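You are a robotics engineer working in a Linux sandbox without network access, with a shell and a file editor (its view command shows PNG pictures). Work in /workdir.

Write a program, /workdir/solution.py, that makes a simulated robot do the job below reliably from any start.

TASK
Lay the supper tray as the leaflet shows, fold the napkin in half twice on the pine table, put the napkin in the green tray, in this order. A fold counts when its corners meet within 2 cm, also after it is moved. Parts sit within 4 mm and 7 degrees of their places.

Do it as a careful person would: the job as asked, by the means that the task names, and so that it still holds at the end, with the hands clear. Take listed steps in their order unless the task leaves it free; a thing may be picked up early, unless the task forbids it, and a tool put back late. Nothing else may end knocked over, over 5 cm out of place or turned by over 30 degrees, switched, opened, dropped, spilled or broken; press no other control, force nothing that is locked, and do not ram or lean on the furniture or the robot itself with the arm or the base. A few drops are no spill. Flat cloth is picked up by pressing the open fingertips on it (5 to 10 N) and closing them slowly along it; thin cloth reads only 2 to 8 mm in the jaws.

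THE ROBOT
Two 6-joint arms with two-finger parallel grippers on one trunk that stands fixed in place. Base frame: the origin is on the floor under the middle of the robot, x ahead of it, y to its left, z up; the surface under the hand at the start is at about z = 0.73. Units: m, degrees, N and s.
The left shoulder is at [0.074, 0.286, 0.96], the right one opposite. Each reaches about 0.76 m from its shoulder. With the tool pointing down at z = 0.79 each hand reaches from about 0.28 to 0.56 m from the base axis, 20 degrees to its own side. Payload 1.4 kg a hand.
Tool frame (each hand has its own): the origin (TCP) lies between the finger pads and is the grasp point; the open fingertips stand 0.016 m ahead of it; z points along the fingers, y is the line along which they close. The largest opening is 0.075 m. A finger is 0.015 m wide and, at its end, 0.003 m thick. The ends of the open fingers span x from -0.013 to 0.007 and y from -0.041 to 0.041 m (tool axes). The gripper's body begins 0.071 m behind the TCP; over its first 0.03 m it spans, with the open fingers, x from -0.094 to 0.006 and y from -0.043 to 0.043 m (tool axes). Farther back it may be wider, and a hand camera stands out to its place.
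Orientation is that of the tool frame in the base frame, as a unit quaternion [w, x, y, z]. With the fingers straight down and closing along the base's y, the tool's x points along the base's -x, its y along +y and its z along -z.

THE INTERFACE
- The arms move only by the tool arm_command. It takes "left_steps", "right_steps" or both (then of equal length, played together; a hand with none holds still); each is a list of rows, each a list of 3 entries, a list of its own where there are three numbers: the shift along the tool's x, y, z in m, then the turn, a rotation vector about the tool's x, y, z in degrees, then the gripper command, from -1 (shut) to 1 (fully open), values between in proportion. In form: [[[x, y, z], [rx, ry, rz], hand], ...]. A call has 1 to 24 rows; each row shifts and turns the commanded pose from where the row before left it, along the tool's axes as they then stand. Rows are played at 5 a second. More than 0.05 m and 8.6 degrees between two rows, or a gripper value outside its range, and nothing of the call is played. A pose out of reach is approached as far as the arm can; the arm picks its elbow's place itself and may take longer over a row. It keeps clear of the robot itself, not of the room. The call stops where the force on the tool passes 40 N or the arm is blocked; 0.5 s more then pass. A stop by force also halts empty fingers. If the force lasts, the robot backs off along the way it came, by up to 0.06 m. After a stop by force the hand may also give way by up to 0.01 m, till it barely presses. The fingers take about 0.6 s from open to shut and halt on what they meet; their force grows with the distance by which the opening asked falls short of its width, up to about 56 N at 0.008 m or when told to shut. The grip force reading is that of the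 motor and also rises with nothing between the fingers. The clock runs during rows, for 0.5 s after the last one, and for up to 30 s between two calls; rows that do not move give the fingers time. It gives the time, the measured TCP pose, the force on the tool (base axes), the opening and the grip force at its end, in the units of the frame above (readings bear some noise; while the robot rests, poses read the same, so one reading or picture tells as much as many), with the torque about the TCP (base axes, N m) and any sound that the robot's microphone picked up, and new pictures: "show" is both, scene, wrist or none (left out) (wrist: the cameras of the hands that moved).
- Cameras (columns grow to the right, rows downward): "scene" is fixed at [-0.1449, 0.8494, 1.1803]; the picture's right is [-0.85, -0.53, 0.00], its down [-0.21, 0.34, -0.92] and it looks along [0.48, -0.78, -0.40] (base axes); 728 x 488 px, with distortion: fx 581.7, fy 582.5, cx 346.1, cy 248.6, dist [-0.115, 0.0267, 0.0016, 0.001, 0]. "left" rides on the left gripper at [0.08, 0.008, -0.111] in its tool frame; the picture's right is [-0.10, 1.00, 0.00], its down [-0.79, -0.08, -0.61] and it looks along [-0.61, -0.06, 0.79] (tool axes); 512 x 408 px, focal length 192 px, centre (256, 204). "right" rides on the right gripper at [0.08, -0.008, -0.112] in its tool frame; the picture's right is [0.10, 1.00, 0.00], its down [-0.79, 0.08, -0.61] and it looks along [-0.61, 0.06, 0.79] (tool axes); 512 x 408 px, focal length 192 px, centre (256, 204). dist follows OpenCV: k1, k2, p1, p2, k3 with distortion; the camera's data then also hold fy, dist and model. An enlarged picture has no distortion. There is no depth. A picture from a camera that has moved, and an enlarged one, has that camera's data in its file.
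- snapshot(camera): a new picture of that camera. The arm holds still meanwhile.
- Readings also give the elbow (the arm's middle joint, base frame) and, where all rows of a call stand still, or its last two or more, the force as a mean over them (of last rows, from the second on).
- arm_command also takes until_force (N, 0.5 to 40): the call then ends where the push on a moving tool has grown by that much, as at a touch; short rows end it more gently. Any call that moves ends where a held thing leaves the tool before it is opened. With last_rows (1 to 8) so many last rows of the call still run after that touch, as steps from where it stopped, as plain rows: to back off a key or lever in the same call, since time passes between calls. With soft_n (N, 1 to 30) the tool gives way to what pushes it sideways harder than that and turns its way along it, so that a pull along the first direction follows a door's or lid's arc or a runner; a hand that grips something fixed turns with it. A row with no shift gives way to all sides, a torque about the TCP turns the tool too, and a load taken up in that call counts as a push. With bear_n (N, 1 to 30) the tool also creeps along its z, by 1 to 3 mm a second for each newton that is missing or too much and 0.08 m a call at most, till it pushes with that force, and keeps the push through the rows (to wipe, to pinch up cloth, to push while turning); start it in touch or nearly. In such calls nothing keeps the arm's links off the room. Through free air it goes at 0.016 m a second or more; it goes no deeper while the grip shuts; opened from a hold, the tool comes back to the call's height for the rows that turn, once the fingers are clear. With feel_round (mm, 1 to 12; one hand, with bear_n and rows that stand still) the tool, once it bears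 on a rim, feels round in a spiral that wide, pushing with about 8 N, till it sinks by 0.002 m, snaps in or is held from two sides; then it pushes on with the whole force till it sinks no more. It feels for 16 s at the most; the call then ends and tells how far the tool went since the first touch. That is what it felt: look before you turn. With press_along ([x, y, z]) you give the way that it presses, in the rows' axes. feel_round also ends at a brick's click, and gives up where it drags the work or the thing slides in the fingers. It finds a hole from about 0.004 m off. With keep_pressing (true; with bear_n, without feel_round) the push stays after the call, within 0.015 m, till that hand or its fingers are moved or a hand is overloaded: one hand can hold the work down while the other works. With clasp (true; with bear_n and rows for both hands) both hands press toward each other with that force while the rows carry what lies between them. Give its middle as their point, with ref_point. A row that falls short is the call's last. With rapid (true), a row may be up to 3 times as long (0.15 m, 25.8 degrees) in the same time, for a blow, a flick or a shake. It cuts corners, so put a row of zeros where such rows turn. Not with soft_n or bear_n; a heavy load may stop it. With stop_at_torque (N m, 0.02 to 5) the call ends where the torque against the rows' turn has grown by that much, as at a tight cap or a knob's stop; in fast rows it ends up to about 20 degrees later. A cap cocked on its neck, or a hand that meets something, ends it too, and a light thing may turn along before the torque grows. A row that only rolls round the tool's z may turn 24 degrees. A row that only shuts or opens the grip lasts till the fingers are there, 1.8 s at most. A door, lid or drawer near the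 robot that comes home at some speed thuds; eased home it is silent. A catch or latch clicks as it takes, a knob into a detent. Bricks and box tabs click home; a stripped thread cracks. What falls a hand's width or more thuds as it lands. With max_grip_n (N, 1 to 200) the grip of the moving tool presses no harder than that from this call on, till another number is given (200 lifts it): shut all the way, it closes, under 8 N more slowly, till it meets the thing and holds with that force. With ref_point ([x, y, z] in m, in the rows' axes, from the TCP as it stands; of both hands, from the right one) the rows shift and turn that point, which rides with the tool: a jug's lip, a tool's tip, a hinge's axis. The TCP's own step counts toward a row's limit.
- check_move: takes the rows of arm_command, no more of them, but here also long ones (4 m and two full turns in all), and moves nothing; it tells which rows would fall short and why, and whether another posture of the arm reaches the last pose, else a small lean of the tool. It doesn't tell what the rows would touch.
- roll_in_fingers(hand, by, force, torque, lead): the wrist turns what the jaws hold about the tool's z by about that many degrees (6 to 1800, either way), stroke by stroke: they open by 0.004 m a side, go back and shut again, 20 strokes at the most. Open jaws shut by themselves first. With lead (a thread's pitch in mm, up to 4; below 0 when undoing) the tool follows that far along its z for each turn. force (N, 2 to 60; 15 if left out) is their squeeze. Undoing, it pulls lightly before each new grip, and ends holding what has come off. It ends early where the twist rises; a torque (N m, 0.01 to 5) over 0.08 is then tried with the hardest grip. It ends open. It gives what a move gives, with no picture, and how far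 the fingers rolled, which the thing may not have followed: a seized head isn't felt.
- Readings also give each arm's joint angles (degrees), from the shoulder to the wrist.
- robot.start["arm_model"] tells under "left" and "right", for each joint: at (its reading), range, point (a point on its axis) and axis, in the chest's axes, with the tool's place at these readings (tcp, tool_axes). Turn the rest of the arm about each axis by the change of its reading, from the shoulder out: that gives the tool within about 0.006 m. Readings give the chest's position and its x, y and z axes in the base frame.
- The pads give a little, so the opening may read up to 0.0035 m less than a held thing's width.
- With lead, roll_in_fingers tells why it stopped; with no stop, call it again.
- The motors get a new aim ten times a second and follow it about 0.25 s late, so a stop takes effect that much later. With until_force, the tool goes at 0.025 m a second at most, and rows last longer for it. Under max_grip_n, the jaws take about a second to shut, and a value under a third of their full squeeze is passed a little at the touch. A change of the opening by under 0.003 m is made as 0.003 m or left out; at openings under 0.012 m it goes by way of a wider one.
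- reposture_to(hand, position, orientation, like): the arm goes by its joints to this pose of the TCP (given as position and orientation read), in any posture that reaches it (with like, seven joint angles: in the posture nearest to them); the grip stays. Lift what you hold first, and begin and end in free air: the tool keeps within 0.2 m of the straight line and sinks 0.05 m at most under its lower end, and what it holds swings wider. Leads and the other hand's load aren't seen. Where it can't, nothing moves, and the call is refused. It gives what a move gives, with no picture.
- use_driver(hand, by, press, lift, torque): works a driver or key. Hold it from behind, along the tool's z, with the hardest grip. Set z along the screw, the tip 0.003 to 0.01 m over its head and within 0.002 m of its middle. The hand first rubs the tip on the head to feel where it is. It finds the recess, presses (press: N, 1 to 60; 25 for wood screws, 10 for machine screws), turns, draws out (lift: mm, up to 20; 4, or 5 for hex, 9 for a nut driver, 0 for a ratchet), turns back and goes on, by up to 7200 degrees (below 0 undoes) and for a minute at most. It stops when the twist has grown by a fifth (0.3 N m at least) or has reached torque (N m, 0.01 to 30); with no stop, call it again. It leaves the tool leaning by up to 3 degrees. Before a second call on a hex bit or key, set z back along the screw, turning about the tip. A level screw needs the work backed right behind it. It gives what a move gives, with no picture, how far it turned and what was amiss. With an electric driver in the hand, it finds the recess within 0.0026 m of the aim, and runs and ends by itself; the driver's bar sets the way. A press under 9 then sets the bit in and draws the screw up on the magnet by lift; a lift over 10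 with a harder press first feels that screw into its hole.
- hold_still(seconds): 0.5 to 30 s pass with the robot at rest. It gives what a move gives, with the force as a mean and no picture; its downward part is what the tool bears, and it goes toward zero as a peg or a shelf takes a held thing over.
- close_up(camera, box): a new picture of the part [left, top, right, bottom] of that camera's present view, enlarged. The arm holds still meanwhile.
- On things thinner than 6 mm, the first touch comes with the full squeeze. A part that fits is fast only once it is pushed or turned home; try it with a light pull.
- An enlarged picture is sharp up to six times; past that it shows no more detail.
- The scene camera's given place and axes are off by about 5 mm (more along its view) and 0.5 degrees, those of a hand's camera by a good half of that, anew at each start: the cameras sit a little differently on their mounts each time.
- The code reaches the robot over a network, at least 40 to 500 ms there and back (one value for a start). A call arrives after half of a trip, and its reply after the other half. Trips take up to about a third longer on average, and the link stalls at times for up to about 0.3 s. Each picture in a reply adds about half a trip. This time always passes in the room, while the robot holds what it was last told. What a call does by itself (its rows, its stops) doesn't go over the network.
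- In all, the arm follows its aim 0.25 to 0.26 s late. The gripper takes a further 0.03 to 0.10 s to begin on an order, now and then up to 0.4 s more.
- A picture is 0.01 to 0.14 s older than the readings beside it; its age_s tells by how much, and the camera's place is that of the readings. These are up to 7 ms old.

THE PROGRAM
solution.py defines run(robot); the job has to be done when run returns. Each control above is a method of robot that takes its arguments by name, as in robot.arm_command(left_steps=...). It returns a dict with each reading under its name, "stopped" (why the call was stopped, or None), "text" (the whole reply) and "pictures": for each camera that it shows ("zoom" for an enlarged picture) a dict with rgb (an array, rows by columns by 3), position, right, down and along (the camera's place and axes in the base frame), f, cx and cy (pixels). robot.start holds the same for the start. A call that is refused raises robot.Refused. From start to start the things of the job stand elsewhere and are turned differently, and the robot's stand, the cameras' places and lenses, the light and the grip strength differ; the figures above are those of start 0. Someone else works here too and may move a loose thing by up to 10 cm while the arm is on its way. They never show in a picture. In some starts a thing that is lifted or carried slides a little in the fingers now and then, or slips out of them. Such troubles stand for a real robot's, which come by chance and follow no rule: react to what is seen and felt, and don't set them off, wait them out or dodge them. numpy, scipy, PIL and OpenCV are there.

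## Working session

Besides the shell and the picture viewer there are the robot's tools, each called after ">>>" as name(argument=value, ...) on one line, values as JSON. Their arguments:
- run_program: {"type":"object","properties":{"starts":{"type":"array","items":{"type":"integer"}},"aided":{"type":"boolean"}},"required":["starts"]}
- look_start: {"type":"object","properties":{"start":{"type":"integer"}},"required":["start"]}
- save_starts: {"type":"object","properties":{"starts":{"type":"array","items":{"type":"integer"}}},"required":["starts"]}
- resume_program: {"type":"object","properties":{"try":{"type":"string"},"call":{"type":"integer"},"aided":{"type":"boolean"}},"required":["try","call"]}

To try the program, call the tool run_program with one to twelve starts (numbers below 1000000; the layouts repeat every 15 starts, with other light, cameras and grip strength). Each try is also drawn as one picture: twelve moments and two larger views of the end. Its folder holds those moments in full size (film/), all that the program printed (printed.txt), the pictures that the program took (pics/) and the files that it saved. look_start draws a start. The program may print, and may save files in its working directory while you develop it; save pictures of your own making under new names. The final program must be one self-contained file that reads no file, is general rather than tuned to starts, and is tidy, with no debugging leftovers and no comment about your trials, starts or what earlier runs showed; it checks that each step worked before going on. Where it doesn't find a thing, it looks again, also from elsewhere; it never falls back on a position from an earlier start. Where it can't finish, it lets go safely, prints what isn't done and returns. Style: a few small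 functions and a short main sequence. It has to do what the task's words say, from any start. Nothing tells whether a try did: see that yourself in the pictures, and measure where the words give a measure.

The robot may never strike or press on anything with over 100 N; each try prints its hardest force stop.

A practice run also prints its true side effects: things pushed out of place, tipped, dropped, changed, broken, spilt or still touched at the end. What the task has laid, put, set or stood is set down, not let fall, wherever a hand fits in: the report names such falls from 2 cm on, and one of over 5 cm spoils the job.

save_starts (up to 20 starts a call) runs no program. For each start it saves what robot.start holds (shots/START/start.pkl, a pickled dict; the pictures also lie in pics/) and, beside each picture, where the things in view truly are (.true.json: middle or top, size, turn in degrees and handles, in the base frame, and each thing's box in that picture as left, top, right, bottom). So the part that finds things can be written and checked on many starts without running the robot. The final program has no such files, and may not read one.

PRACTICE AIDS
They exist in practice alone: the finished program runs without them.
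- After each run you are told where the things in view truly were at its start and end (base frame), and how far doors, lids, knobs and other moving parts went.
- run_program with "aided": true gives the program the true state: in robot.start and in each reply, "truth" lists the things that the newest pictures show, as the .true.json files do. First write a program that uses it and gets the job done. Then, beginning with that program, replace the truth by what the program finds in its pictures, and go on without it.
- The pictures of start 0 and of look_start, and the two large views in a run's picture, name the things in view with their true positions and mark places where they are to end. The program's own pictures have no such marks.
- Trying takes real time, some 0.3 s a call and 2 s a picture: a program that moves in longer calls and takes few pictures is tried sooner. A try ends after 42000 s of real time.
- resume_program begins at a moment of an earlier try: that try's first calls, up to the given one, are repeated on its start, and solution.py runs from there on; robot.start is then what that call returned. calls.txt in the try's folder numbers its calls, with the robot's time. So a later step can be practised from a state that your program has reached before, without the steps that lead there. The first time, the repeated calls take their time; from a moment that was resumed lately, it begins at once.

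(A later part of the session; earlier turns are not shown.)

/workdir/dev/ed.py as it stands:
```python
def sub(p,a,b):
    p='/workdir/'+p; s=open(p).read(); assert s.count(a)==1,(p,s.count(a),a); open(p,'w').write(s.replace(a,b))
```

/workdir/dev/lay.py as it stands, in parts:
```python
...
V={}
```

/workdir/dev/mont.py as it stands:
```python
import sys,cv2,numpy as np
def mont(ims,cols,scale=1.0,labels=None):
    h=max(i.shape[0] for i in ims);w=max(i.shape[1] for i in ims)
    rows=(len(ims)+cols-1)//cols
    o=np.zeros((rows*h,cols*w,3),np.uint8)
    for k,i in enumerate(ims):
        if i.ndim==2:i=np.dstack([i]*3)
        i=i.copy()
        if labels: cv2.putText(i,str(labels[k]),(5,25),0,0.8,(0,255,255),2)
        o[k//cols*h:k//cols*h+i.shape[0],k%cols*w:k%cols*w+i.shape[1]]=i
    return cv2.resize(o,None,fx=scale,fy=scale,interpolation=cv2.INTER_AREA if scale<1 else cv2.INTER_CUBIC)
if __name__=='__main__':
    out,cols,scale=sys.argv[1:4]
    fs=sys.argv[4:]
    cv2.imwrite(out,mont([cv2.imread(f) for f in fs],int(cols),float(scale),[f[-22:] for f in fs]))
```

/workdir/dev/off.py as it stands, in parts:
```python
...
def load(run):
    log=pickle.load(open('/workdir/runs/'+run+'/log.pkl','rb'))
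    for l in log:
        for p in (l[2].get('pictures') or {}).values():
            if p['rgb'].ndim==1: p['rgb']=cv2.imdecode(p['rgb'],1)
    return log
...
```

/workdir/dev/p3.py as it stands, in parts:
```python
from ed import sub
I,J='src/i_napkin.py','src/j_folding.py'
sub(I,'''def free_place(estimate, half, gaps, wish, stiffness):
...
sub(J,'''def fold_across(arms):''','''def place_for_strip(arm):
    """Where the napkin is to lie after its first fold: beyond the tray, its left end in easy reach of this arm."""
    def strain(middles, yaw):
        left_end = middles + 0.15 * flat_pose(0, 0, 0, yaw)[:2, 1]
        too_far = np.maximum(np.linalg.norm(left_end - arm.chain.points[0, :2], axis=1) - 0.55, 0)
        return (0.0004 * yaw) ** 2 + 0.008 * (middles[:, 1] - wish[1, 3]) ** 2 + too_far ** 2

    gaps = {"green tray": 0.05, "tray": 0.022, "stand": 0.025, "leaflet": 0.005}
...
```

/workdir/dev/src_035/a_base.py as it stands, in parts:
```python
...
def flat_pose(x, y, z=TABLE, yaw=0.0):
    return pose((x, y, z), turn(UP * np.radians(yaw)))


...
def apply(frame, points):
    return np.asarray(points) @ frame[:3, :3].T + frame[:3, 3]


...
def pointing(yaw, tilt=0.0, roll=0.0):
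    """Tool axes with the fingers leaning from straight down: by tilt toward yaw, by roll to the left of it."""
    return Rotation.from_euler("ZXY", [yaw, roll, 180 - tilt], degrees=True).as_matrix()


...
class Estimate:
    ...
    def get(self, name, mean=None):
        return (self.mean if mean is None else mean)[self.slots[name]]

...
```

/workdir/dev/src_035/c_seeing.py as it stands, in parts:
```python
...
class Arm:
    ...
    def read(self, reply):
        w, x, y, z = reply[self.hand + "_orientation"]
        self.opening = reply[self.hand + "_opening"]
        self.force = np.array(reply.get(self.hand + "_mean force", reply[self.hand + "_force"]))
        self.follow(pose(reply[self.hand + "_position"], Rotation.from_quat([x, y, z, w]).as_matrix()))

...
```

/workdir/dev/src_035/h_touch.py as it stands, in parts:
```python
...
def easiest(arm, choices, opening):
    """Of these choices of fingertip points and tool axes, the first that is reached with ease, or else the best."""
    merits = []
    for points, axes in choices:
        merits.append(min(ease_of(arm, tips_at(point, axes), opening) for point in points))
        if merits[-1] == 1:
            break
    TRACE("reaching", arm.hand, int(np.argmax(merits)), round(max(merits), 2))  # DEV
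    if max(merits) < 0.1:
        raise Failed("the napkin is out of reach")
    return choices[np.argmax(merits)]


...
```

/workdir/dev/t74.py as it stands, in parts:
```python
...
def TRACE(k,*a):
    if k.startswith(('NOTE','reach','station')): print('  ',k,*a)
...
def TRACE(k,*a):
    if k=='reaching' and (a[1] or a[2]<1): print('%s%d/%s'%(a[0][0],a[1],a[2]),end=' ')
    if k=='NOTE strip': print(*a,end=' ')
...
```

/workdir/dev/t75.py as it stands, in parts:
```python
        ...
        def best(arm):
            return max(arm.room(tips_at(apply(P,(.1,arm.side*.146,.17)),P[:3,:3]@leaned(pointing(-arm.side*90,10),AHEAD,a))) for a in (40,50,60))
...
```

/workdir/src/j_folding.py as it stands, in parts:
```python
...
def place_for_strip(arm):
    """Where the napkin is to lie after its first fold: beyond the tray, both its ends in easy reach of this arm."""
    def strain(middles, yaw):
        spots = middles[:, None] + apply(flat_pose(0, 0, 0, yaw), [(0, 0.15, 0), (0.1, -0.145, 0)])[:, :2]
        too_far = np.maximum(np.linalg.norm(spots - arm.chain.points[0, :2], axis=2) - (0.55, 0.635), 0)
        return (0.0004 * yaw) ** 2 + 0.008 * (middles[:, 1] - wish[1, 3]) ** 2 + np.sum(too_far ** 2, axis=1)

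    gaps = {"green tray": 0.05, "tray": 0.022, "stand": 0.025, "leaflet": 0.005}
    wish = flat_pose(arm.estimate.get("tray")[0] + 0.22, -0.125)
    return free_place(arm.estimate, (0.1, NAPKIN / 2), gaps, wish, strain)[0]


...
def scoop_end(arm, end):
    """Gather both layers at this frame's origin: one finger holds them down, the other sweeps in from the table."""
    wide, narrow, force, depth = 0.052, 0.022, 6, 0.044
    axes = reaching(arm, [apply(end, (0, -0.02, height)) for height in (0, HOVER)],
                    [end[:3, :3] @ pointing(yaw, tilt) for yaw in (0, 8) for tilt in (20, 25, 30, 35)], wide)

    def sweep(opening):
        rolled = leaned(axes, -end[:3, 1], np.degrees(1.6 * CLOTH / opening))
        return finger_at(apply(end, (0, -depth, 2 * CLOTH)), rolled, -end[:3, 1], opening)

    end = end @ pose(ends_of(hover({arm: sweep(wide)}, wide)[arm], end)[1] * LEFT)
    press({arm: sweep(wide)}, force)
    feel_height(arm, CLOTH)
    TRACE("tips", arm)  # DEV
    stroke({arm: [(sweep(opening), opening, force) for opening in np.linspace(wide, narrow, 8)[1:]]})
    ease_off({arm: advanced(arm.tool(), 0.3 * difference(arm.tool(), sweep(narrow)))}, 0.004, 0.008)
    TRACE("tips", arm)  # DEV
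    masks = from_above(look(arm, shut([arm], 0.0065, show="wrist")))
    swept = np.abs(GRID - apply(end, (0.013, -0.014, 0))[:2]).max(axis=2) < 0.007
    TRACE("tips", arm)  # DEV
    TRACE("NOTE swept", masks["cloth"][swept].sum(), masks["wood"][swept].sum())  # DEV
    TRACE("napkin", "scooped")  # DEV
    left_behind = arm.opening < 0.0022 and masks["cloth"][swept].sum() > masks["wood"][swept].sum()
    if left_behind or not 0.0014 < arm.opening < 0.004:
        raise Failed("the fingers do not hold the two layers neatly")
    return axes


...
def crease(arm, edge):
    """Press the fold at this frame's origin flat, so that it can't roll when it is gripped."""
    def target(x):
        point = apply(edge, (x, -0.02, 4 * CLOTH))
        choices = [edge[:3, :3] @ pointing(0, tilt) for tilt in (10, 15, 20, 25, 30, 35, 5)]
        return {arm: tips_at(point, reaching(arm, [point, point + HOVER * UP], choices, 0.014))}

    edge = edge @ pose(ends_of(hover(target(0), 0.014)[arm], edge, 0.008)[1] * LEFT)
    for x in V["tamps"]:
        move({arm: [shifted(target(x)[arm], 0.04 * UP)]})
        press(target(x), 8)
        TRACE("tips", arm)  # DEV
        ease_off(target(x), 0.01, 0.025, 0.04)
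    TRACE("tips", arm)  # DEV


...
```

```bash
cd /workdir/dev; cat > p4.py <<'EOF'
from ed import sub
f='src/j_folding.py'
sub(f,'''beyond the tray, both its ends in easy reach of this arm."""
    def strain(middles, yaw):
        spots = middles[:, None] + apply(flat_pose(0, 0, 0, yaw), [(0, 0.15, 0), (0.1, -0.145, 0)])[:, :2]
        too_far = np.maximum(np.linalg.norm(spots - arm.chain.points[0, :2], axis=2) - (0.55, 0.635), 0)
        return (0.0004 * yaw) ** 2 + 0.008 * (middles[:, 1] - wish[1, 3]) ** 2 + np.sum(too_far ** 2, axis=1)
''','''beyond the tray, its left end in easy reach of this arm."""
    def strain(middles, yaw):
        wrist = middles + (apply(flat_pose(0, 0, 0, yaw), (-0.085, 0.14, 0)) - arm.chain.points[0])[:2]
        too_far = np.maximum(np.linalg.norm(wrist, axis=1) - 0.455, 0)
        return (0.0004 * yaw) ** 2 + 0.02 * (middles[:, 1] - wish[1, 3]) ** 2 + 0.025 * too_far ** 2
''')
sub(f,"[end[:3, :3] @ pointing(yaw, tilt) for yaw in (0, 8) for tilt in (20, 25, 30, 35)], wide)","[end[:3, :3] @ pointing(0, tilt) for tilt in range(20, 36, 2)], wide)")
sub(f,'''for x in V["tamps"]:''','''for x in (0.04, -0.04, 0):''')
EOF
python3 p4.py; python3 t74.py
```

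```text
L0 [ 0.205 -0.134] 9 run 40 l2/1 r2/1 r8/0.96 r8/0.94 r8/0.8 r9/0.62 r9/0.57 | | r1/1 r1/1 r1/1 
L1 [ 0.208 -0.13 ] 2 run 40 l2/1 r2/1 r3/1 | | 
L2 [ 0.198 -0.134] 9 run 19 l2/1 l2/1 r5/1 | | r1/1 r1/1 r1/1 
L3 [ 0.207 -0.13 ] 2 run 40 l2/1 r3/1 | | 
L4 [ 0.194 -0.138] 15 run 6 l2/1 r9/0.94 r9/0.91 | | r1/1 r2/1 r2/1 r2/1 r1/1 r1/1 r1/1 l1/1 
L5 [ 0.21 -0.14] 16 run 0 l2/1 r2/1 r8/0.89 r8/0.87 r8/0.67 r12/0.45 r9/0.4 FAILED a pose is out of reach
L6 [ 0.2   -0.136] 8 run 40 r3/1 | | r1/1 r1/1 r1/1 l1/1 
L7 [ 0.207 -0.14 ] 15 run 0 l8/1 r2/1 r6/1 l6/1 r6/1 r8/0.98 r9/0.81 r9/0.78 | r1/1 r1/1 | r2/1 r3/1 r3/1 r3/1 r2/1 r2/1 r2/1 l2/1 
L8 [ 0.206 -0.128] 2 run 40 r3/1 | | 
L9 [ 0.208 -0.138] 15 run 0 r8/1 r8/0.99 r8/0.87 r11/0.68 r9/0.6 | r1/1 r1/1 | r2/1 r3/1 r3/1 r3/1 r2/1 r2/1 r2/1 l3/1 
L10 [ 0.181 -0.136] 15 run 14 r2/1 r2/1 l1/1 l7/1 r6/1 r7/0.81 r9/0.79 | | r1/1 r3/1 r3/1 r3/1 r1/1 r1/1 r1/1 l1/1 
L11 [ 0.208 -0.13 ] 2 run 40 l4/1 l2/1 r3/1 | | 
L12 [ 0.208 -0.13 ] 1 run 40 l2/1 r5/1 | | 
L13 [ 0.207 -0.13 ] 2 run 40 l2/1 r3/1 | | 
L14 [ 0.192 -0.134] 8 run 40 r9/0.99 r9/0.99 | | r1/1 r1/1 r1/1 
```

```bash
cd /workdir/dev; sed -i 's/+ 0.025 \* too_far \*\* 2/+ 0.013 * too_far ** 2/; s/0.02 \* (middles\[:, 1\] - wish\[1, 3\]) \*\* 2/0.015 * (middles[:, 1] - wish[1, 3]) ** 2/' ../src/j_folding.py; grep -n "too_far" ../src/j_folding.py; python3 t74.py
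```

```text
72:        too_far = np.maximum(np.linalg.norm(wrist, axis=1) - 0.455, 0)
73:        return (0.0004 * yaw) ** 2 + 0.015 * (middles[:, 1] - wish[1, 3]) ** 2 + 0.013 * too_far ** 2

L0 [ 0.205 -0.136] 6 run 40 l2/1 l2/1 r2/1 r6/1 r8/1 r8/0.92 r9/0.77 r9/0.73 | | r1/1 r1/1 r1/1 l1/1 
L1 [ 0.208 -0.128] 2 run 40 r2/1 r3/1 | | 
L2 [ 0.2   -0.132] 6 run 11 l2/1 r5/1 | | r1/1 r1/1 r1/1 
L3 [ 0.207 -0.128] 2 run 40 l2/1 r3/1 | | 
L4 [ 0.196 -0.138] 11 run 13 l2/1 l2/1 r3/1 | | r1/1 r3/1 r3/1 r3/1 r1/1 r1/1 r1/1 l2/1 
L5 [ 0.208 -0.14 ] 11 run 0 l2/1 r2/1 r6/1 r6/1 r8/0.93 r7/0.67 r9/0.66 | r2/1 r0/0.97 | r2/1 r3/1 r3/1 r3/1 r2/1 r2/1 r2/1 l4/1 
L6 [ 0.2   -0.134] 7 run 40 r5/1 | | r1/1 r1/1 r1/1 l1/1 
L7 [ 0.207 -0.144] 11 run 0 l8/1 r2/1 l6/1 r9/0.99 r9/0.97 | r2/1 r0/0.96 | r2/1 r3/1 r3/1 r3/1 r2/1 r2/1 r2/1 l3/1 
L8 [ 0.206 -0.128] 2 run 40 r3/1 | | 
L9 [ 0.208 -0.144] 11 run 0 r2/1 r4/1 r8/1 r9/0.81 r9/0.77 | r2/1 | r1/1 r3/1 r3/1 r3/1 r1/1 r1/1 r1/1 l4/1 
L10 [ 0.185 -0.134] 12 run 16 r2/1 r2/1 l1/1 l7/1 r7/0.98 r9/0.96 | r1/1 | r1/1 r3/1 r3/1 r3/1 r1/1 r1/1 r1/1 l2/1 
L11 [ 0.208 -0.128] 2 run 40 l2/1 l2/1 r3/1 | | 
L12 [ 0.208 -0.13 ] 1 run 40 l2/1 r5/1 | | 
L13 [ 0.207 -0.128] 2 run 40 r3/1 | | 
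L14 [ 0.196 -0.134] 6 run 40 r5/1 | | r1/1 r1/1 r1/1 
```

```bash
cd /workdir/dev; cat > p5.py <<'EOF'
from ed import sub
f='src/h_touch.py'
sub(f,'''the first that is reached with ease, or else the best."""''','''the first that is reached about as easily as any."""''')
sub(f,'''    TRACE("reaching", arm.hand, int(np.argmax(merits)), round(max(merits), 2))  # DEV
''','''    TRACE("reaching", arm.hand, i := int(np.argmax(np.array(merits) >= 0.75 * max(merits))), round(merits[i], 2))  # DEV
''')
sub(f,"    return choices[np.argmax(merits)]","    return next(choice for choice, merit in zip(choices, merits) if merit >= 0.75 * max(merits))")
EOF
python3 p5.py; python3 t74.py
```

```text
L0 [ 0.205 -0.136] 6 run 40 l0/0.9 l0/0.97 r0/0.97 r0/0.94 r0/0.93 r0/0.8 r0/0.69 r0/0.64 | | r1/1 r1/1 r1/1 l1/1 
L1 [ 0.208 -0.128] 2 run 40 r0/0.91 r1/0.81 | | 
L2 [ 0.2   -0.132] 6 run 11 l2/1 r5/1 | | r1/1 r1/1 r1/1 
L3 [ 0.207 -0.128] 2 run 40 l2/1 r3/1 | | 
L4 [ 0.196 -0.138] 11 run 13 l2/1 l0/0.97 r3/1 | | r1/1 r2/0.98 r2/0.97 r2/0.97 r1/1 r1/1 r1/1 l1/0.79 
L5 [ 0.208 -0.14 ] 11 run 0 l0/0.96 r0/0.97 r2/0.93 r0/0.89 r0/0.73 r0/0.57 r0/0.5 | r2/1 r0/0.97 | r1/0.9 r3/1 r3/1 r3/1 r1/0.9 r1/0.9 r1/0.9 l4/1 
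L6 [ 0.2   -0.134] 7 run 40 r3/0.9 | | r1/1 r1/1 r1/1 l1/1 
L7 [ 0.207 -0.144] 11 run 0 l8/1 r0/0.84 l6/1 r0/0.96 r1/0.92 | r2/1 r0/0.96 | r1/0.83 r3/1 r3/1 r3/1 r1/0.83 r1/0.83 r1/0.83 l3/1 
L8 [ 0.206 -0.128] 2 run 40 r3/1 | | 
L9 [ 0.208 -0.144] 11 run 0 r0/0.98 r0/0.97 r0/0.86 r0/0.73 r0/0.68 | r1/0.83 | r1/1 r3/1 r3/1 r3/1 r1/1 r1/1 r1/1 l4/1 
L10 [ 0.185 -0.134] 12 run 16 r0/0.84 r2/1 l0/0.86 l5/0.87 r0/0.93 r5/0.73 | r1/1 | r1/1 r3/1 r3/1 r3/1 r1/1 r1/1 r1/1 l2/1 
L11 [ 0.208 -0.128] 2 run 40 l2/1 l2/1 r3/1 | | 
L12 [ 0.208 -0.13 ] 1 run 40 l0/0.88 r5/1 | | 
L13 [ 0.207 -0.128] 2 run 40 r3/1 | | 
L14 [ 0.196 -0.134] 6 run 40 r3/0.77 | | r1/1 r1/1 r1/1 
```

```bash
cd /workdir/dev; cat tips.py; grep -n -B22 -A6 "napkin scooped" ../runs/035_start169/out.txt | cut -c1-200 | head -60; python3 tips.py '035_*1[67][98]' 'napkin scooped' 3,2,1 3
```

```text
"""tips.py RUNGLOB marker offsets cols [box]: crops of the k-th last 'tips' close-ups before each marker line"""
import sys,glob,re,pickle,cv2
from mont import mont
ims=[];lab=[]
box=eval(sys.argv[5]) if len(sys.argv)>5 else (.2,.2,.85,.8)
for g in sys.argv[1].split(','):
  for d in sorted(glob.glob('/workdir/runs/'+g.replace('_','_start'))):
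    txt=open(d+'/out.txt').read(); log=None
    for m in re.finditer(sys.argv[2],txt):
        log=log or pickle.load(open(d+'/log.pkl','rb'))
        cs=[int(c) for c in re.findall(r'^#(\d+) close_up',txt[:m.start()],re.M)]
        h=re.findall(r'HELD (.*)',txt[:m.start()])[-1]
        for k in eval(sys.argv[3]+','):
            im=cv2.imdecode(log[cs[-k]][2]['pictures']['zoom']['rgb'],1)[...,::-1]; H,W=im.shape[:2]
            im=im[int(box[1]*H):int(box[3]*H),int(box[0]*W):int(box[2]*W)]; f=(1900//int(sys.argv[4]))/im.shape[1]
            ims.append(cv2.resize(im,None,fx=f,fy=f,interpolation=cv2.INTER_AREA)); lab.append('%s:%d %s'%(d.split('start')[-1],cs[-k],h))
cv2.imwrite('/workdir/dev/m1.jpg',mont(ims,int(sys.argv[4]),1,lab))
577-   fit r green tray 42 42 42 0.25 arm [ 0.1 -0.4  0.3] [ 0.1 -0.1 -0.1] at [0.4175 0.2732 0.73  ] [0.  0.  9.6]
578-   fit l green tray 45 45 45 0.35 arm [0.8 0.2 0.7] [ 0.1 -0.3  0.1] at [0.4174 0.2731 0.73  ] [0.  0.  9.6]
579-   fit l tray 69 63 63 0.12 arm [-1.  -0.3  0.7] [ 0.1  0.1 -0.4] at [ 0.3839 -0.3364  0.73  ] [-0.   0.   0.3]
580-   corners [[625, 77], [464, 62], [494, -264], [650, -257]] [1, 1, 1, 1]
581-  napkin seen [[0.648, -0.258, 0.731], [0.622, 0.065, 0.733], [0.617, 0.07, 0.731], [0.648, -0.243, 0.731]] 0.746 0.53
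582-  napkin FOLD1 [[0.648, -0.258, 0.731], [0.622, 0.065, 0.733], [0.617, 0.07, 0.731], [0.648, -0.243, 0.731]] 0.746 0.53
583-#262 t=318.5   l4 [0.302 0.193 1.017] F[1.4, -1.3, 1.6] o=75.0 g=0
584-   reaching right 2 1
585-#263 t=322.3 {'show': 'wrist'}  r16 [0.53  0.058 0.794] F[-2.2, -1.2, -0.1] o=51.6 g=0
586-   NOTE ends [-267.    6.]
587-#264 t=323.5 {'max_grip_n': 200}  r2 [0.543 0.075 0.79 ] F[-5.4, -4.0, -0.2] o=51.6 g=0
588-#265 t=325.4   r6 [0.535 0.071 0.763] F[0.2, -0.8, 10.0] o=51.6 g=0
589-   drift press [-0.5 -0.4  6.9][-0.   0.4  0.1]
590-#266 close_up {'camera': 'right', 'box': [126, 70, 386, 278]}
591-#267 t=327.5   r7 [0.535 0.07  0.762] F[0.1, 1.9, 5.2] o=21.4 g=1
592-   drift ease [-0.3  3.7  0.1][ 0.9 -0.   0.1]
593-#268 t=328.9   r4 [0.534 0.068 0.767] F[-0.5, -1.1, 0.5] o=21.2 g=0
594-#269 close_up {'camera': 'right', 'box': [126, 70, 386, 278]}
595-#270 t=331.4 {'show': 'wrist'}  r4 [0.536 0.066 0.768] F[-1.4, -1.2, 0.7] o=1.6 g=51
596-   HELD [1.6] [8.5]
597-#271 close_up {'camera': 'right', 'box': [126, 70, 386, 278]}
598-   NOTE swept 1 12
599:  napkin scooped [[0.647, -0.251, 0.731], [0.611, 0.07, 0.732], [0.61, 0.074, 0.731], [0.646, -0.238, 0.731]] 0.746 0.51
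600-   reaching right 0 1
601-   reaching right 0 1
602-   reaching right 0 1
603-   reaching right 0 1
604-   reaching right 0 1
605-#272 t=337.1   r24 [ 0.565 -0.168  0.795] F[2.0, 0.3, -0.4] o=1.6 g=51
```

View /workdir/dev/m1.jpg

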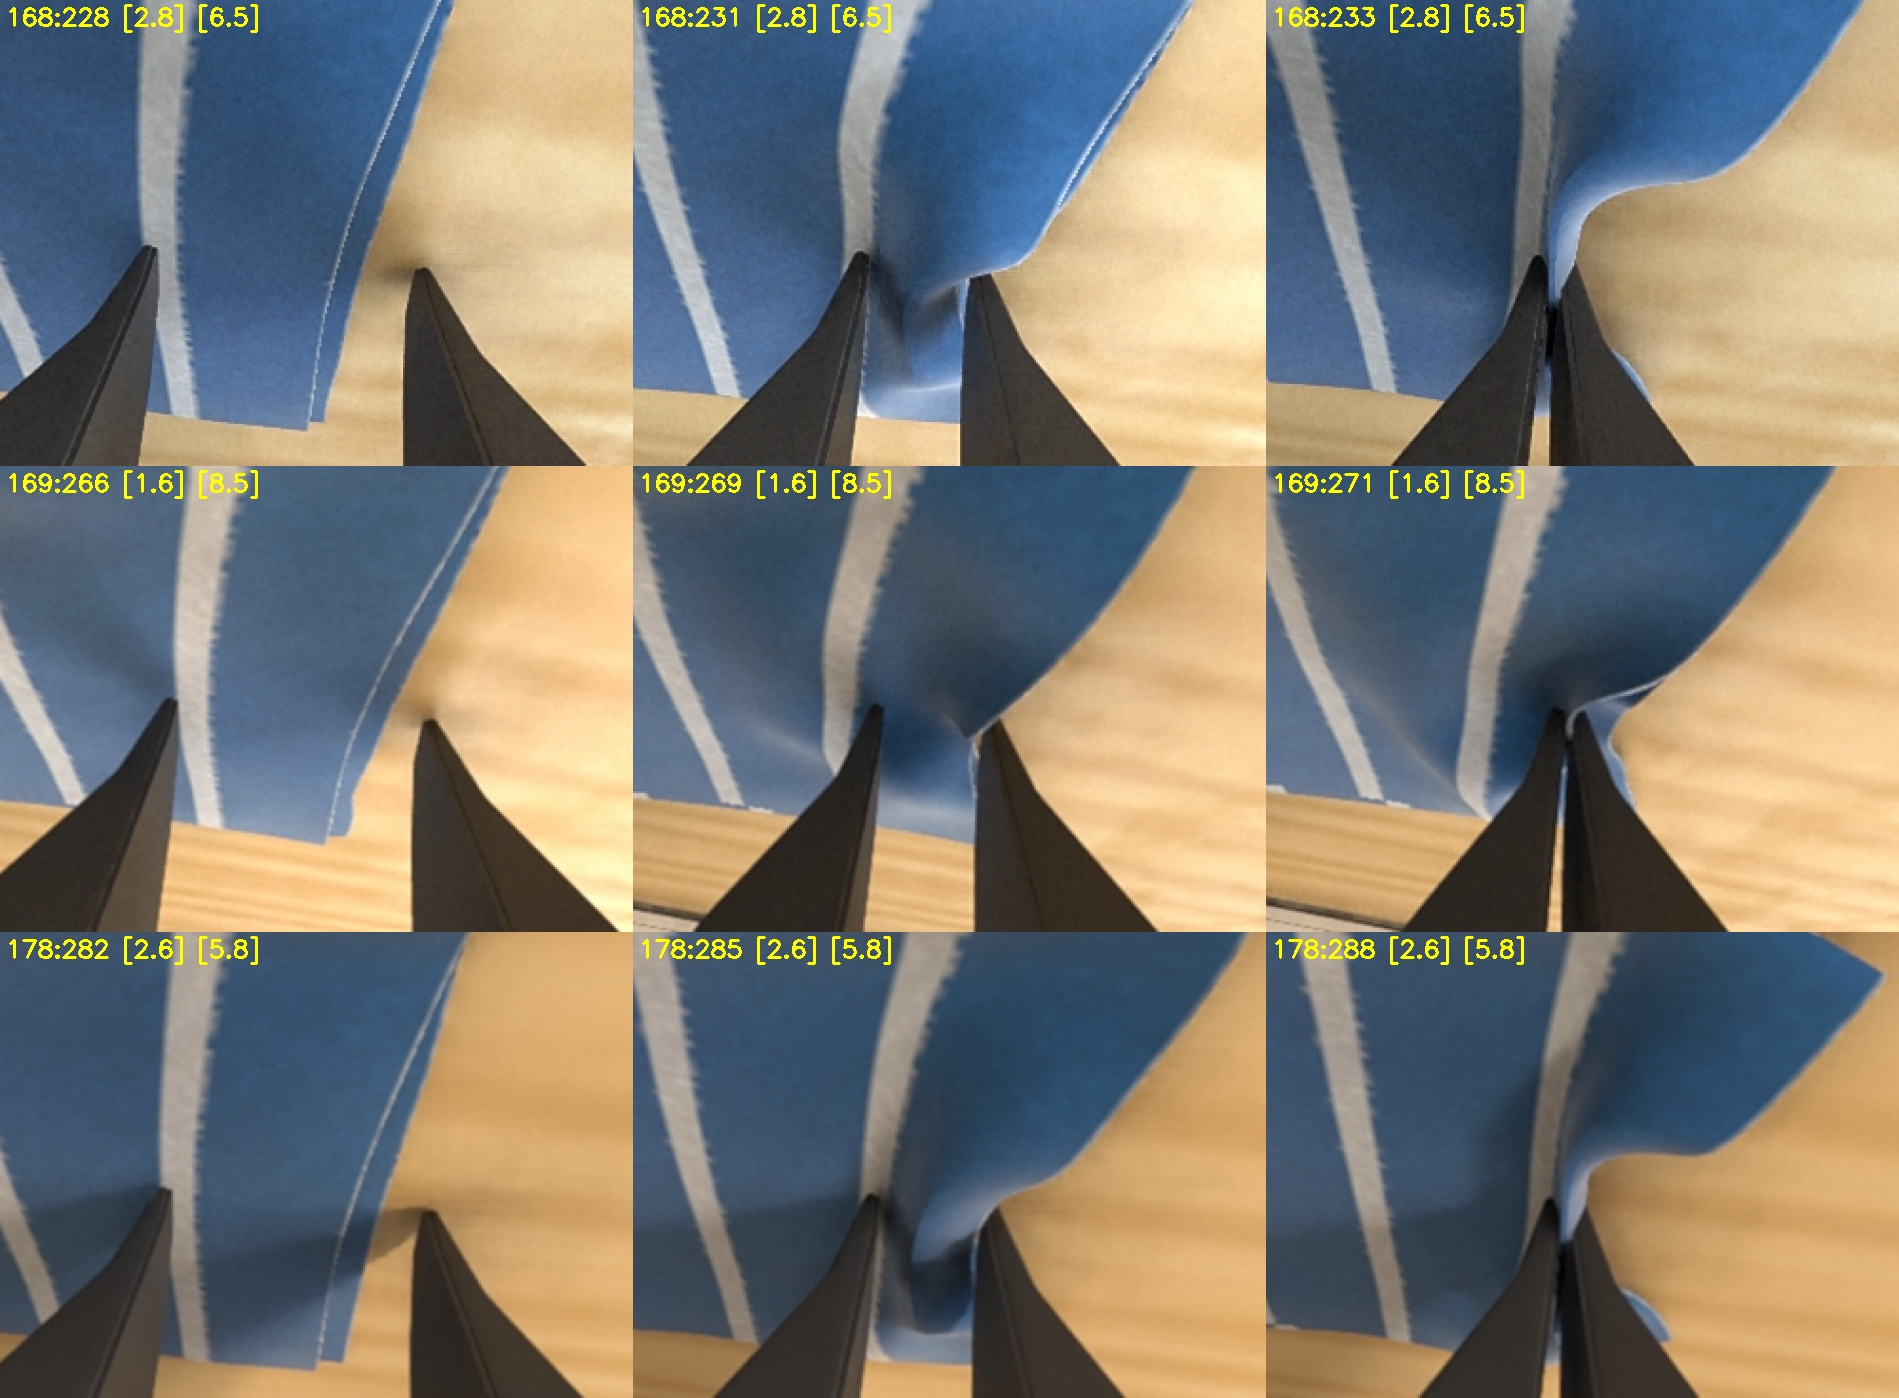

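```bash
cd /workdir/dev; python3 tips.py '03[45]_*' 'napkin scooped' 2 5 '(.3,.3,.8,.75)'
```

```text
(no output)
```

View /workdir/dev/m1.jpg

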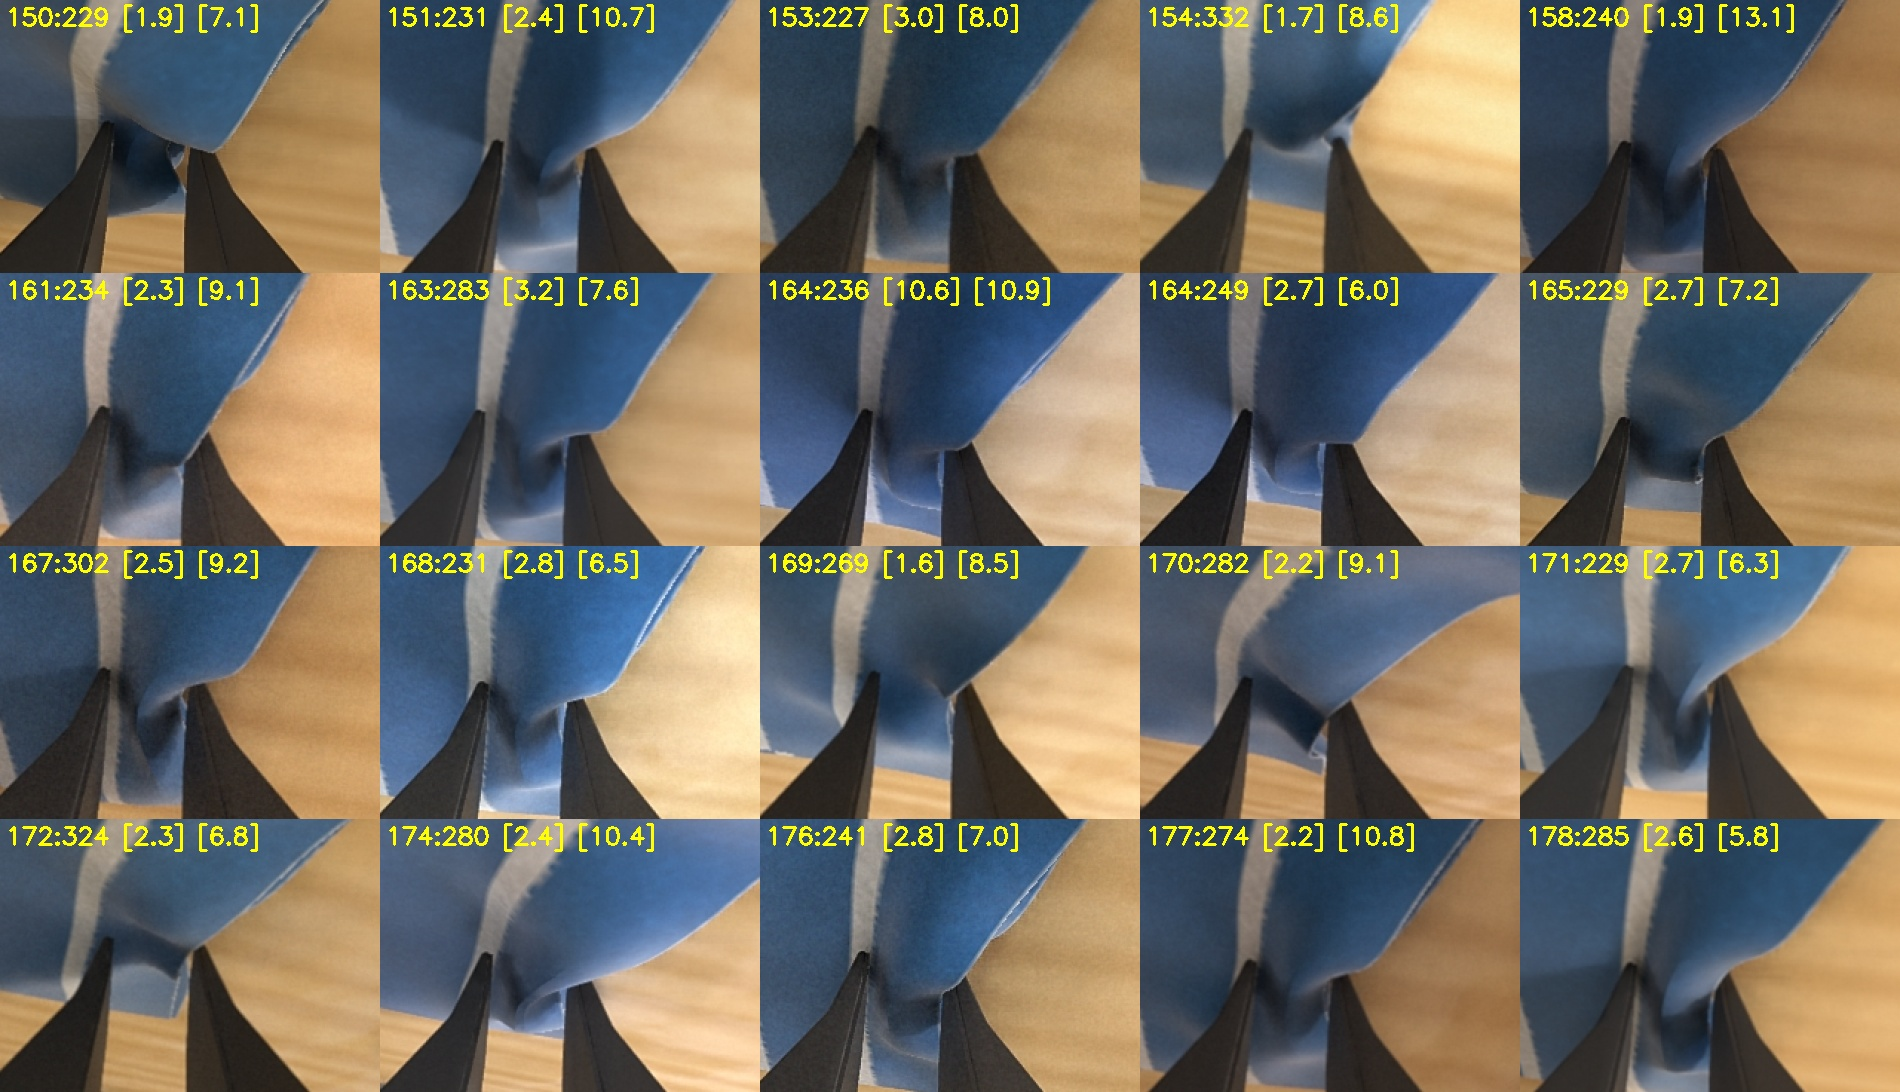

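```bash
cd /workdir/dev; cat > t76.py <<'EOF'
import sys,glob,re,pickle,numpy as np
for run in sys.argv[1:]:
  for d in sorted(glob.glob('/workdir/runs/%s_start*'%run)):
    txt=open(d+'/out.txt').read(); log=None
    for m in re.finditer('napkin scooped',txt):
        log=log or pickle.load(open(d+'/log.pkl','rb')); t=txt[:m.start()]
        i=t.rindex('drift press'); j=t.rindex('drift ease')
        a=int(re.findall(r'^#(\d+)',t[:i],re.M)[-1]); b=int(re.findall(r'^#(\d+)',t[:j],re.M)[-1])
        g=lambda c:'T%.2f F%.1f,%.1f'%(log[c][2]['right_wrist_torque'][0],*log[c][2]['right_force'][1:])
        f=lambda k:re.sub(r'\s+',' ',t[k:].split('\n')[0][11:])
        print(d[-3:],g(a-1),'|',g(a),f(i),'|',g(b),f(j),re.findall(r'HELD (.*)',t)[-1])
EOF
python3 t76.py 034 035
```

```text
150 T-0.02 F1.4,-1.3 | T0.26 F-3.1,9.8  [ 2.9 -1.4 5.1][ 0. -0.6 -0.1] | T0.03 F2.9,4.6 [1.3 3.5 0. ][ 0.8 -0.3 0.1] [1.9] [7.1]
151 T0.00 F-1.4,2.0 | T0.18 F1.3,8.5  [-0.3 0.5 4.6][ 0.4 -0. 0.1] | T-0.01 F-1.6,6.3 [ 0.4 3. -0.2][ 0.7 -0.2 0.1] [2.4] [10.7]
153 T-0.03 F4.0,0.6 | T0.21 F-1.7,8.5  [-0.8 1.5 4.1][0.6 0.4 0.1] | T0.00 F3.1,6.5 [0.3 3.5 0.1][ 0.8 -0.2 0.2] [3.0] [8.0]
154 T0.01 F-3.0,0.8 | T0.13 F1.5,8.5  [3.9 0.1 7.4][ 0.5 -0.3 -0. ] | T0.01 F2.3,4.6 [0.6 3.6 0.2][ 0.8 -0.1 0.2] [1.7] [8.6]
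158 T0.03 F0.8,0.9 | T0.24 F-0.6,10.6  [-1.6 1.2 4.6][0.4 0.5 0.2] | T-0.02 F4.5,6.2 [-0. 3.5 0.2][ 0.8 -0.1 0.1] [1.9] [13.1]
161 T-0.04 F-0.2,0.7 | T0.22 F-0.6,7.4  [-1.9 1. 4.2][0.1 0.5 0.1] | T-0.04 F0.8,5.9 [ 0. 3. -0.1][ 0.7 -0.1 0.1] [2.3] [9.1]
163 T-0.04 F1.2,-0.4 | T0.24 F0.6,8.3  [-1.6 1.1 4.4][0.5 0.3 0.2] | T0.08 F1.2,5.5 [-0.1 2.6 0. ][ 0.6 -0. 0.1] [3.2] [7.6]
164 T-0.03 F1.0,0.4 | T0.18 F2.1,8.5  [ 1.6 -2.5 4.1][-0. 0.1 -0.1] | T0.01 F1.3,4.1 [ 0.7 2.8 -0.2][ 0.8 -0.1 0.1] [10.6] [10.9]
164 T-0.02 F1.5,-0.3 | T0.20 F-1.4,7.8  [0.3 0. 2.1][ 0.3 0.2 -0. ] | T-0.02 F2.3,6.1 [ 0.6 3.6 -0. ][ 0.8 -0.2 0.1] [2.7] [6.0]
165 T0.05 F-3.6,0.5 | T0.25 F-3.7,9.3  [-4. -2.7 4.9][-0.5 0.7 0.1] | T0.05 F0.7,6.5 [-0.4 3.2 0.2][ 0.7 -0.1 0.2] [2.7] [7.2]
167 T0.08 F-2.8,0.5 | T0.26 F1.2,9.1  [ 1.4 -1.6 4.7][ 0.3 0.3 -0.2] | T0.06 F4.9,6.0 [0.7 3.2 0.3][ 0.8 -0.1 -0. ] [2.5] [9.2]
168 T-0.01 F0.3,-0.7 | T0.17 F-0.9,7.3  [-0.1 2.3 3.6][0.3 0.2 0. ] | T-0.03 F0.8,5.5 [0.2 3.4 0.1][ 0.8 -0.2 0.1] [2.8] [6.5]
169 T0.04 F-4.0,-0.2 | T0.17 F-0.8,10.0  [-0.5 -0.4 6.9][-0. 0.4 0.1] | T0.04 F1.9,5.2 [-0.3 3.7 0.1][ 0.9 -0. 0.1] [1.6] [8.5]
170 T0.01 F-3.4,0.4 | T0.19 F-1.0,8.5  [ 0.8 -1.7 3.5][ 0.1 0.1 -0.2] | T0.05 F-0.5,6.1 [-0.1 2.2 0.1][0.6 0.1 0.2] [2.2] [9.1]
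171 T0.00 F-2.5,0.0 | T0.14 F-2.0,5.7  [1.1 0.1 4.6][ 0.5 0. -0.1] | T0.02 F3.5,4.5 [0.7 2.9 0.5][ 0.8 -0.1 0.1] [2.7] [6.3]
172 T-0.02 F3.4,-0.1 | T0.20 F0.5,10.1  [-1.7 1.6 4.6][-0. 0.3 0.1] | T0.04 F1.2,5.3 [-0.5 4.3 0.1][0.8 0. 0.3] [2.3] [6.8]
174 T-0.01 F-3.1,0.7 | T0.18 F2.4,6.7  [0.3 2.8 3.2][0.7 0.1 0.4] | T0.03 F3.6,5.1 [0.3 2.9 0.2][ 0.6 -0.1 0.1] [2.4] [10.4]
176 T-0.01 F1.9,-0.6 | T0.24 F-3.1,8.6  [-1.5 0.4 3.4][0.3 0.7 0.3] | T0.05 F0.0,6.3 [0.2 3.5 0.1][ 0.7 -0.1 0.1] [2.8] [7.0]
177 T-0.05 F2.3,-0.6 | T0.14 F0.8,5.8  [-1.5 2.2 3. ][0.2 0.3 0.2] | T0.08 F-1.8,5.8 [-0.4 2.8 -0.2][0.6 0. 0. ] [2.2] [10.8]
178 T-0.03 F3.4,-0.4 | T0.20 F-2.7,7.7  [-1.8 -0.4 3.9][ 0.7 0.7 -0. ] | T0.00 F-0.2,5.4 [-0.4 2.8 0.2][ 0.7 0.1 -0. ] [2.6] [5.8]
```

```bash
cd /workdir/dev; cat > t77.py <<'EOF'
import sys,glob,re,pickle,numpy as np
for run in sys.argv[1:]:
  for d in sorted(glob.glob('/workdir/runs/%s_start*'%run)):
    txt=open(d+'/out.txt').read(); log=None
    for m in re.finditer('napkin scooped',txt):
        log=log or pickle.load(open(d+'/log.pkl','rb')); t=txt[:m.start()]
        j=t.rindex('drift ease')
        b=int(re.findall(r'^#(\d+)',t[:j],re.M)[-1]); e=int(re.findall(r'^#(\d+)',t,re.M)[-1])
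        z0=log[b][2]['right_position']
        out=[]
        for c in range(b+1,e+1):
            r=log[c][2]
            if log[c][0]=='arm_command': out.append(str(np.round((np.array(r['right_position'])-z0)*1e3+[0,0,1.3],1).tolist()))
            else:
                n=[x for x in r.get('truth') or [] if x['name']=='napkin']
                if n: out.append('c1z=%d'%(n[0]['own_corners'][1][2]*1e3-730))
        print(d[-3:],*out,re.findall(r'HELD (.*)',t)[-1])
EOF
python3 t77.py 034 035
```

```text
150 [1.0, -2.0, 3.1] c1z=1 [-1.2, -4.0, 3.2] [0.6, -5.6, 6.6] c1z=6 [1.9] [7.1]
151 [-1.8, -2.3, 4.5] c1z=1 [-2.2, -3.5, 4.8] [-0.7, -3.2, 11.0] c1z=1 [2.4] [10.7]
153 [-3.3, -4.3, 3.3] c1z=1 [-3.3, -5.2, 6.5] [-3.2, -4.9, 7.5] c1z=1 [3.0] [8.0]
154 [3.2, -1.4, 13.7] c1z=4 [3.0, -2.0, 9.2] [2.3, -2.6, 7.3] c1z=2 [1.7] [8.6]
158 [-2.4, -1.4, 2.6] c1z=1 [-3.5, -2.1, 7.1] [-1.4, -3.1, 12.2] c1z=1 [1.9] [13.1]
161 [-2.4, -1.6, 5.0] c1z=1 [-2.9, -2.5, 7.4] [-2.2, -2.5, 9.4] c1z=1 [2.3] [9.1]
163 [-1.9, -1.7, 5.2] c1z=2 [-1.3, -2.0, 7.4] [-1.4, -3.1, 7.3] c1z=1 [3.2] [7.6]
164 [-0.5, -3.3, 4.0] c1z=8 [-1.1, -3.9, 6.8] [-0.8, -4.2, 11.3] c1z=28 [10.6] [10.9]
164 [-0.9, -1.4, 3.9] c1z=5 [-2.0, -3.1, 3.8] [-2.1, -5.1, 5.6] c1z=33 [2.7] [6.0]
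165 [0.0, -0.7, 3.2] c1z=1 [-3.3, -2.9, 4.2] [-3.4, -4.5, 6.4] c1z=14 [2.7] [7.2]
167 [-1.9, -4.1, 2.6] c1z=1 [-2.7, -4.6, 3.8] [-1.2, -4.8, 8.0] c1z=5 [2.5] [9.2]
168 [-2.1, -2.2, 5.2] c1z=2 [-1.9, -3.2, 6.0] c1z=1 [2.8] [6.5]
169 [-1.2, -1.6, 5.9] c1z=4 [0.2, -3.7, 7.4] c1z=2 [1.6] [8.5]
170 [0.9, -2.7, 4.9] c1z=5 [1.6, -2.9, 8.3] c1z=10 [2.2] [9.1]
171 [-0.8, -2.7, 4.2] c1z=1 [-1.5, -4.6, 4.0] c1z=1 [2.7] [6.3]
172 [-0.3, -1.3, 7.3] c1z=2 [-0.2, -0.8, 7.8] [0.9, -1.0, 5.8] c1z=4 [2.3] [6.8]
174 [-1.2, -0.7, 6.8] c1z=1 [-0.4, -0.1, 7.7] [1.7, -0.2, 9.1] c1z=14 [2.4] [10.4]
176 [-2.5, -2.2, 3.8] c1z=6 [-2.7, -2.2, 4.3] [-2.3, -3.7, 6.4] c1z=47 [2.8] [7.0]
177 [-1.9, -2.0, 4.6] c1z=1 [-2.4, -1.1, 5.7] [-0.6, -1.9, 10.9] c1z=1 [2.2] [10.8]
178 [-1.0, -2.9, 3.4] c1z=1 [-2.4, -4.2, 5.6] [-2.6, -5.3, 4.9] c1z=1 [2.6] [5.8]
```

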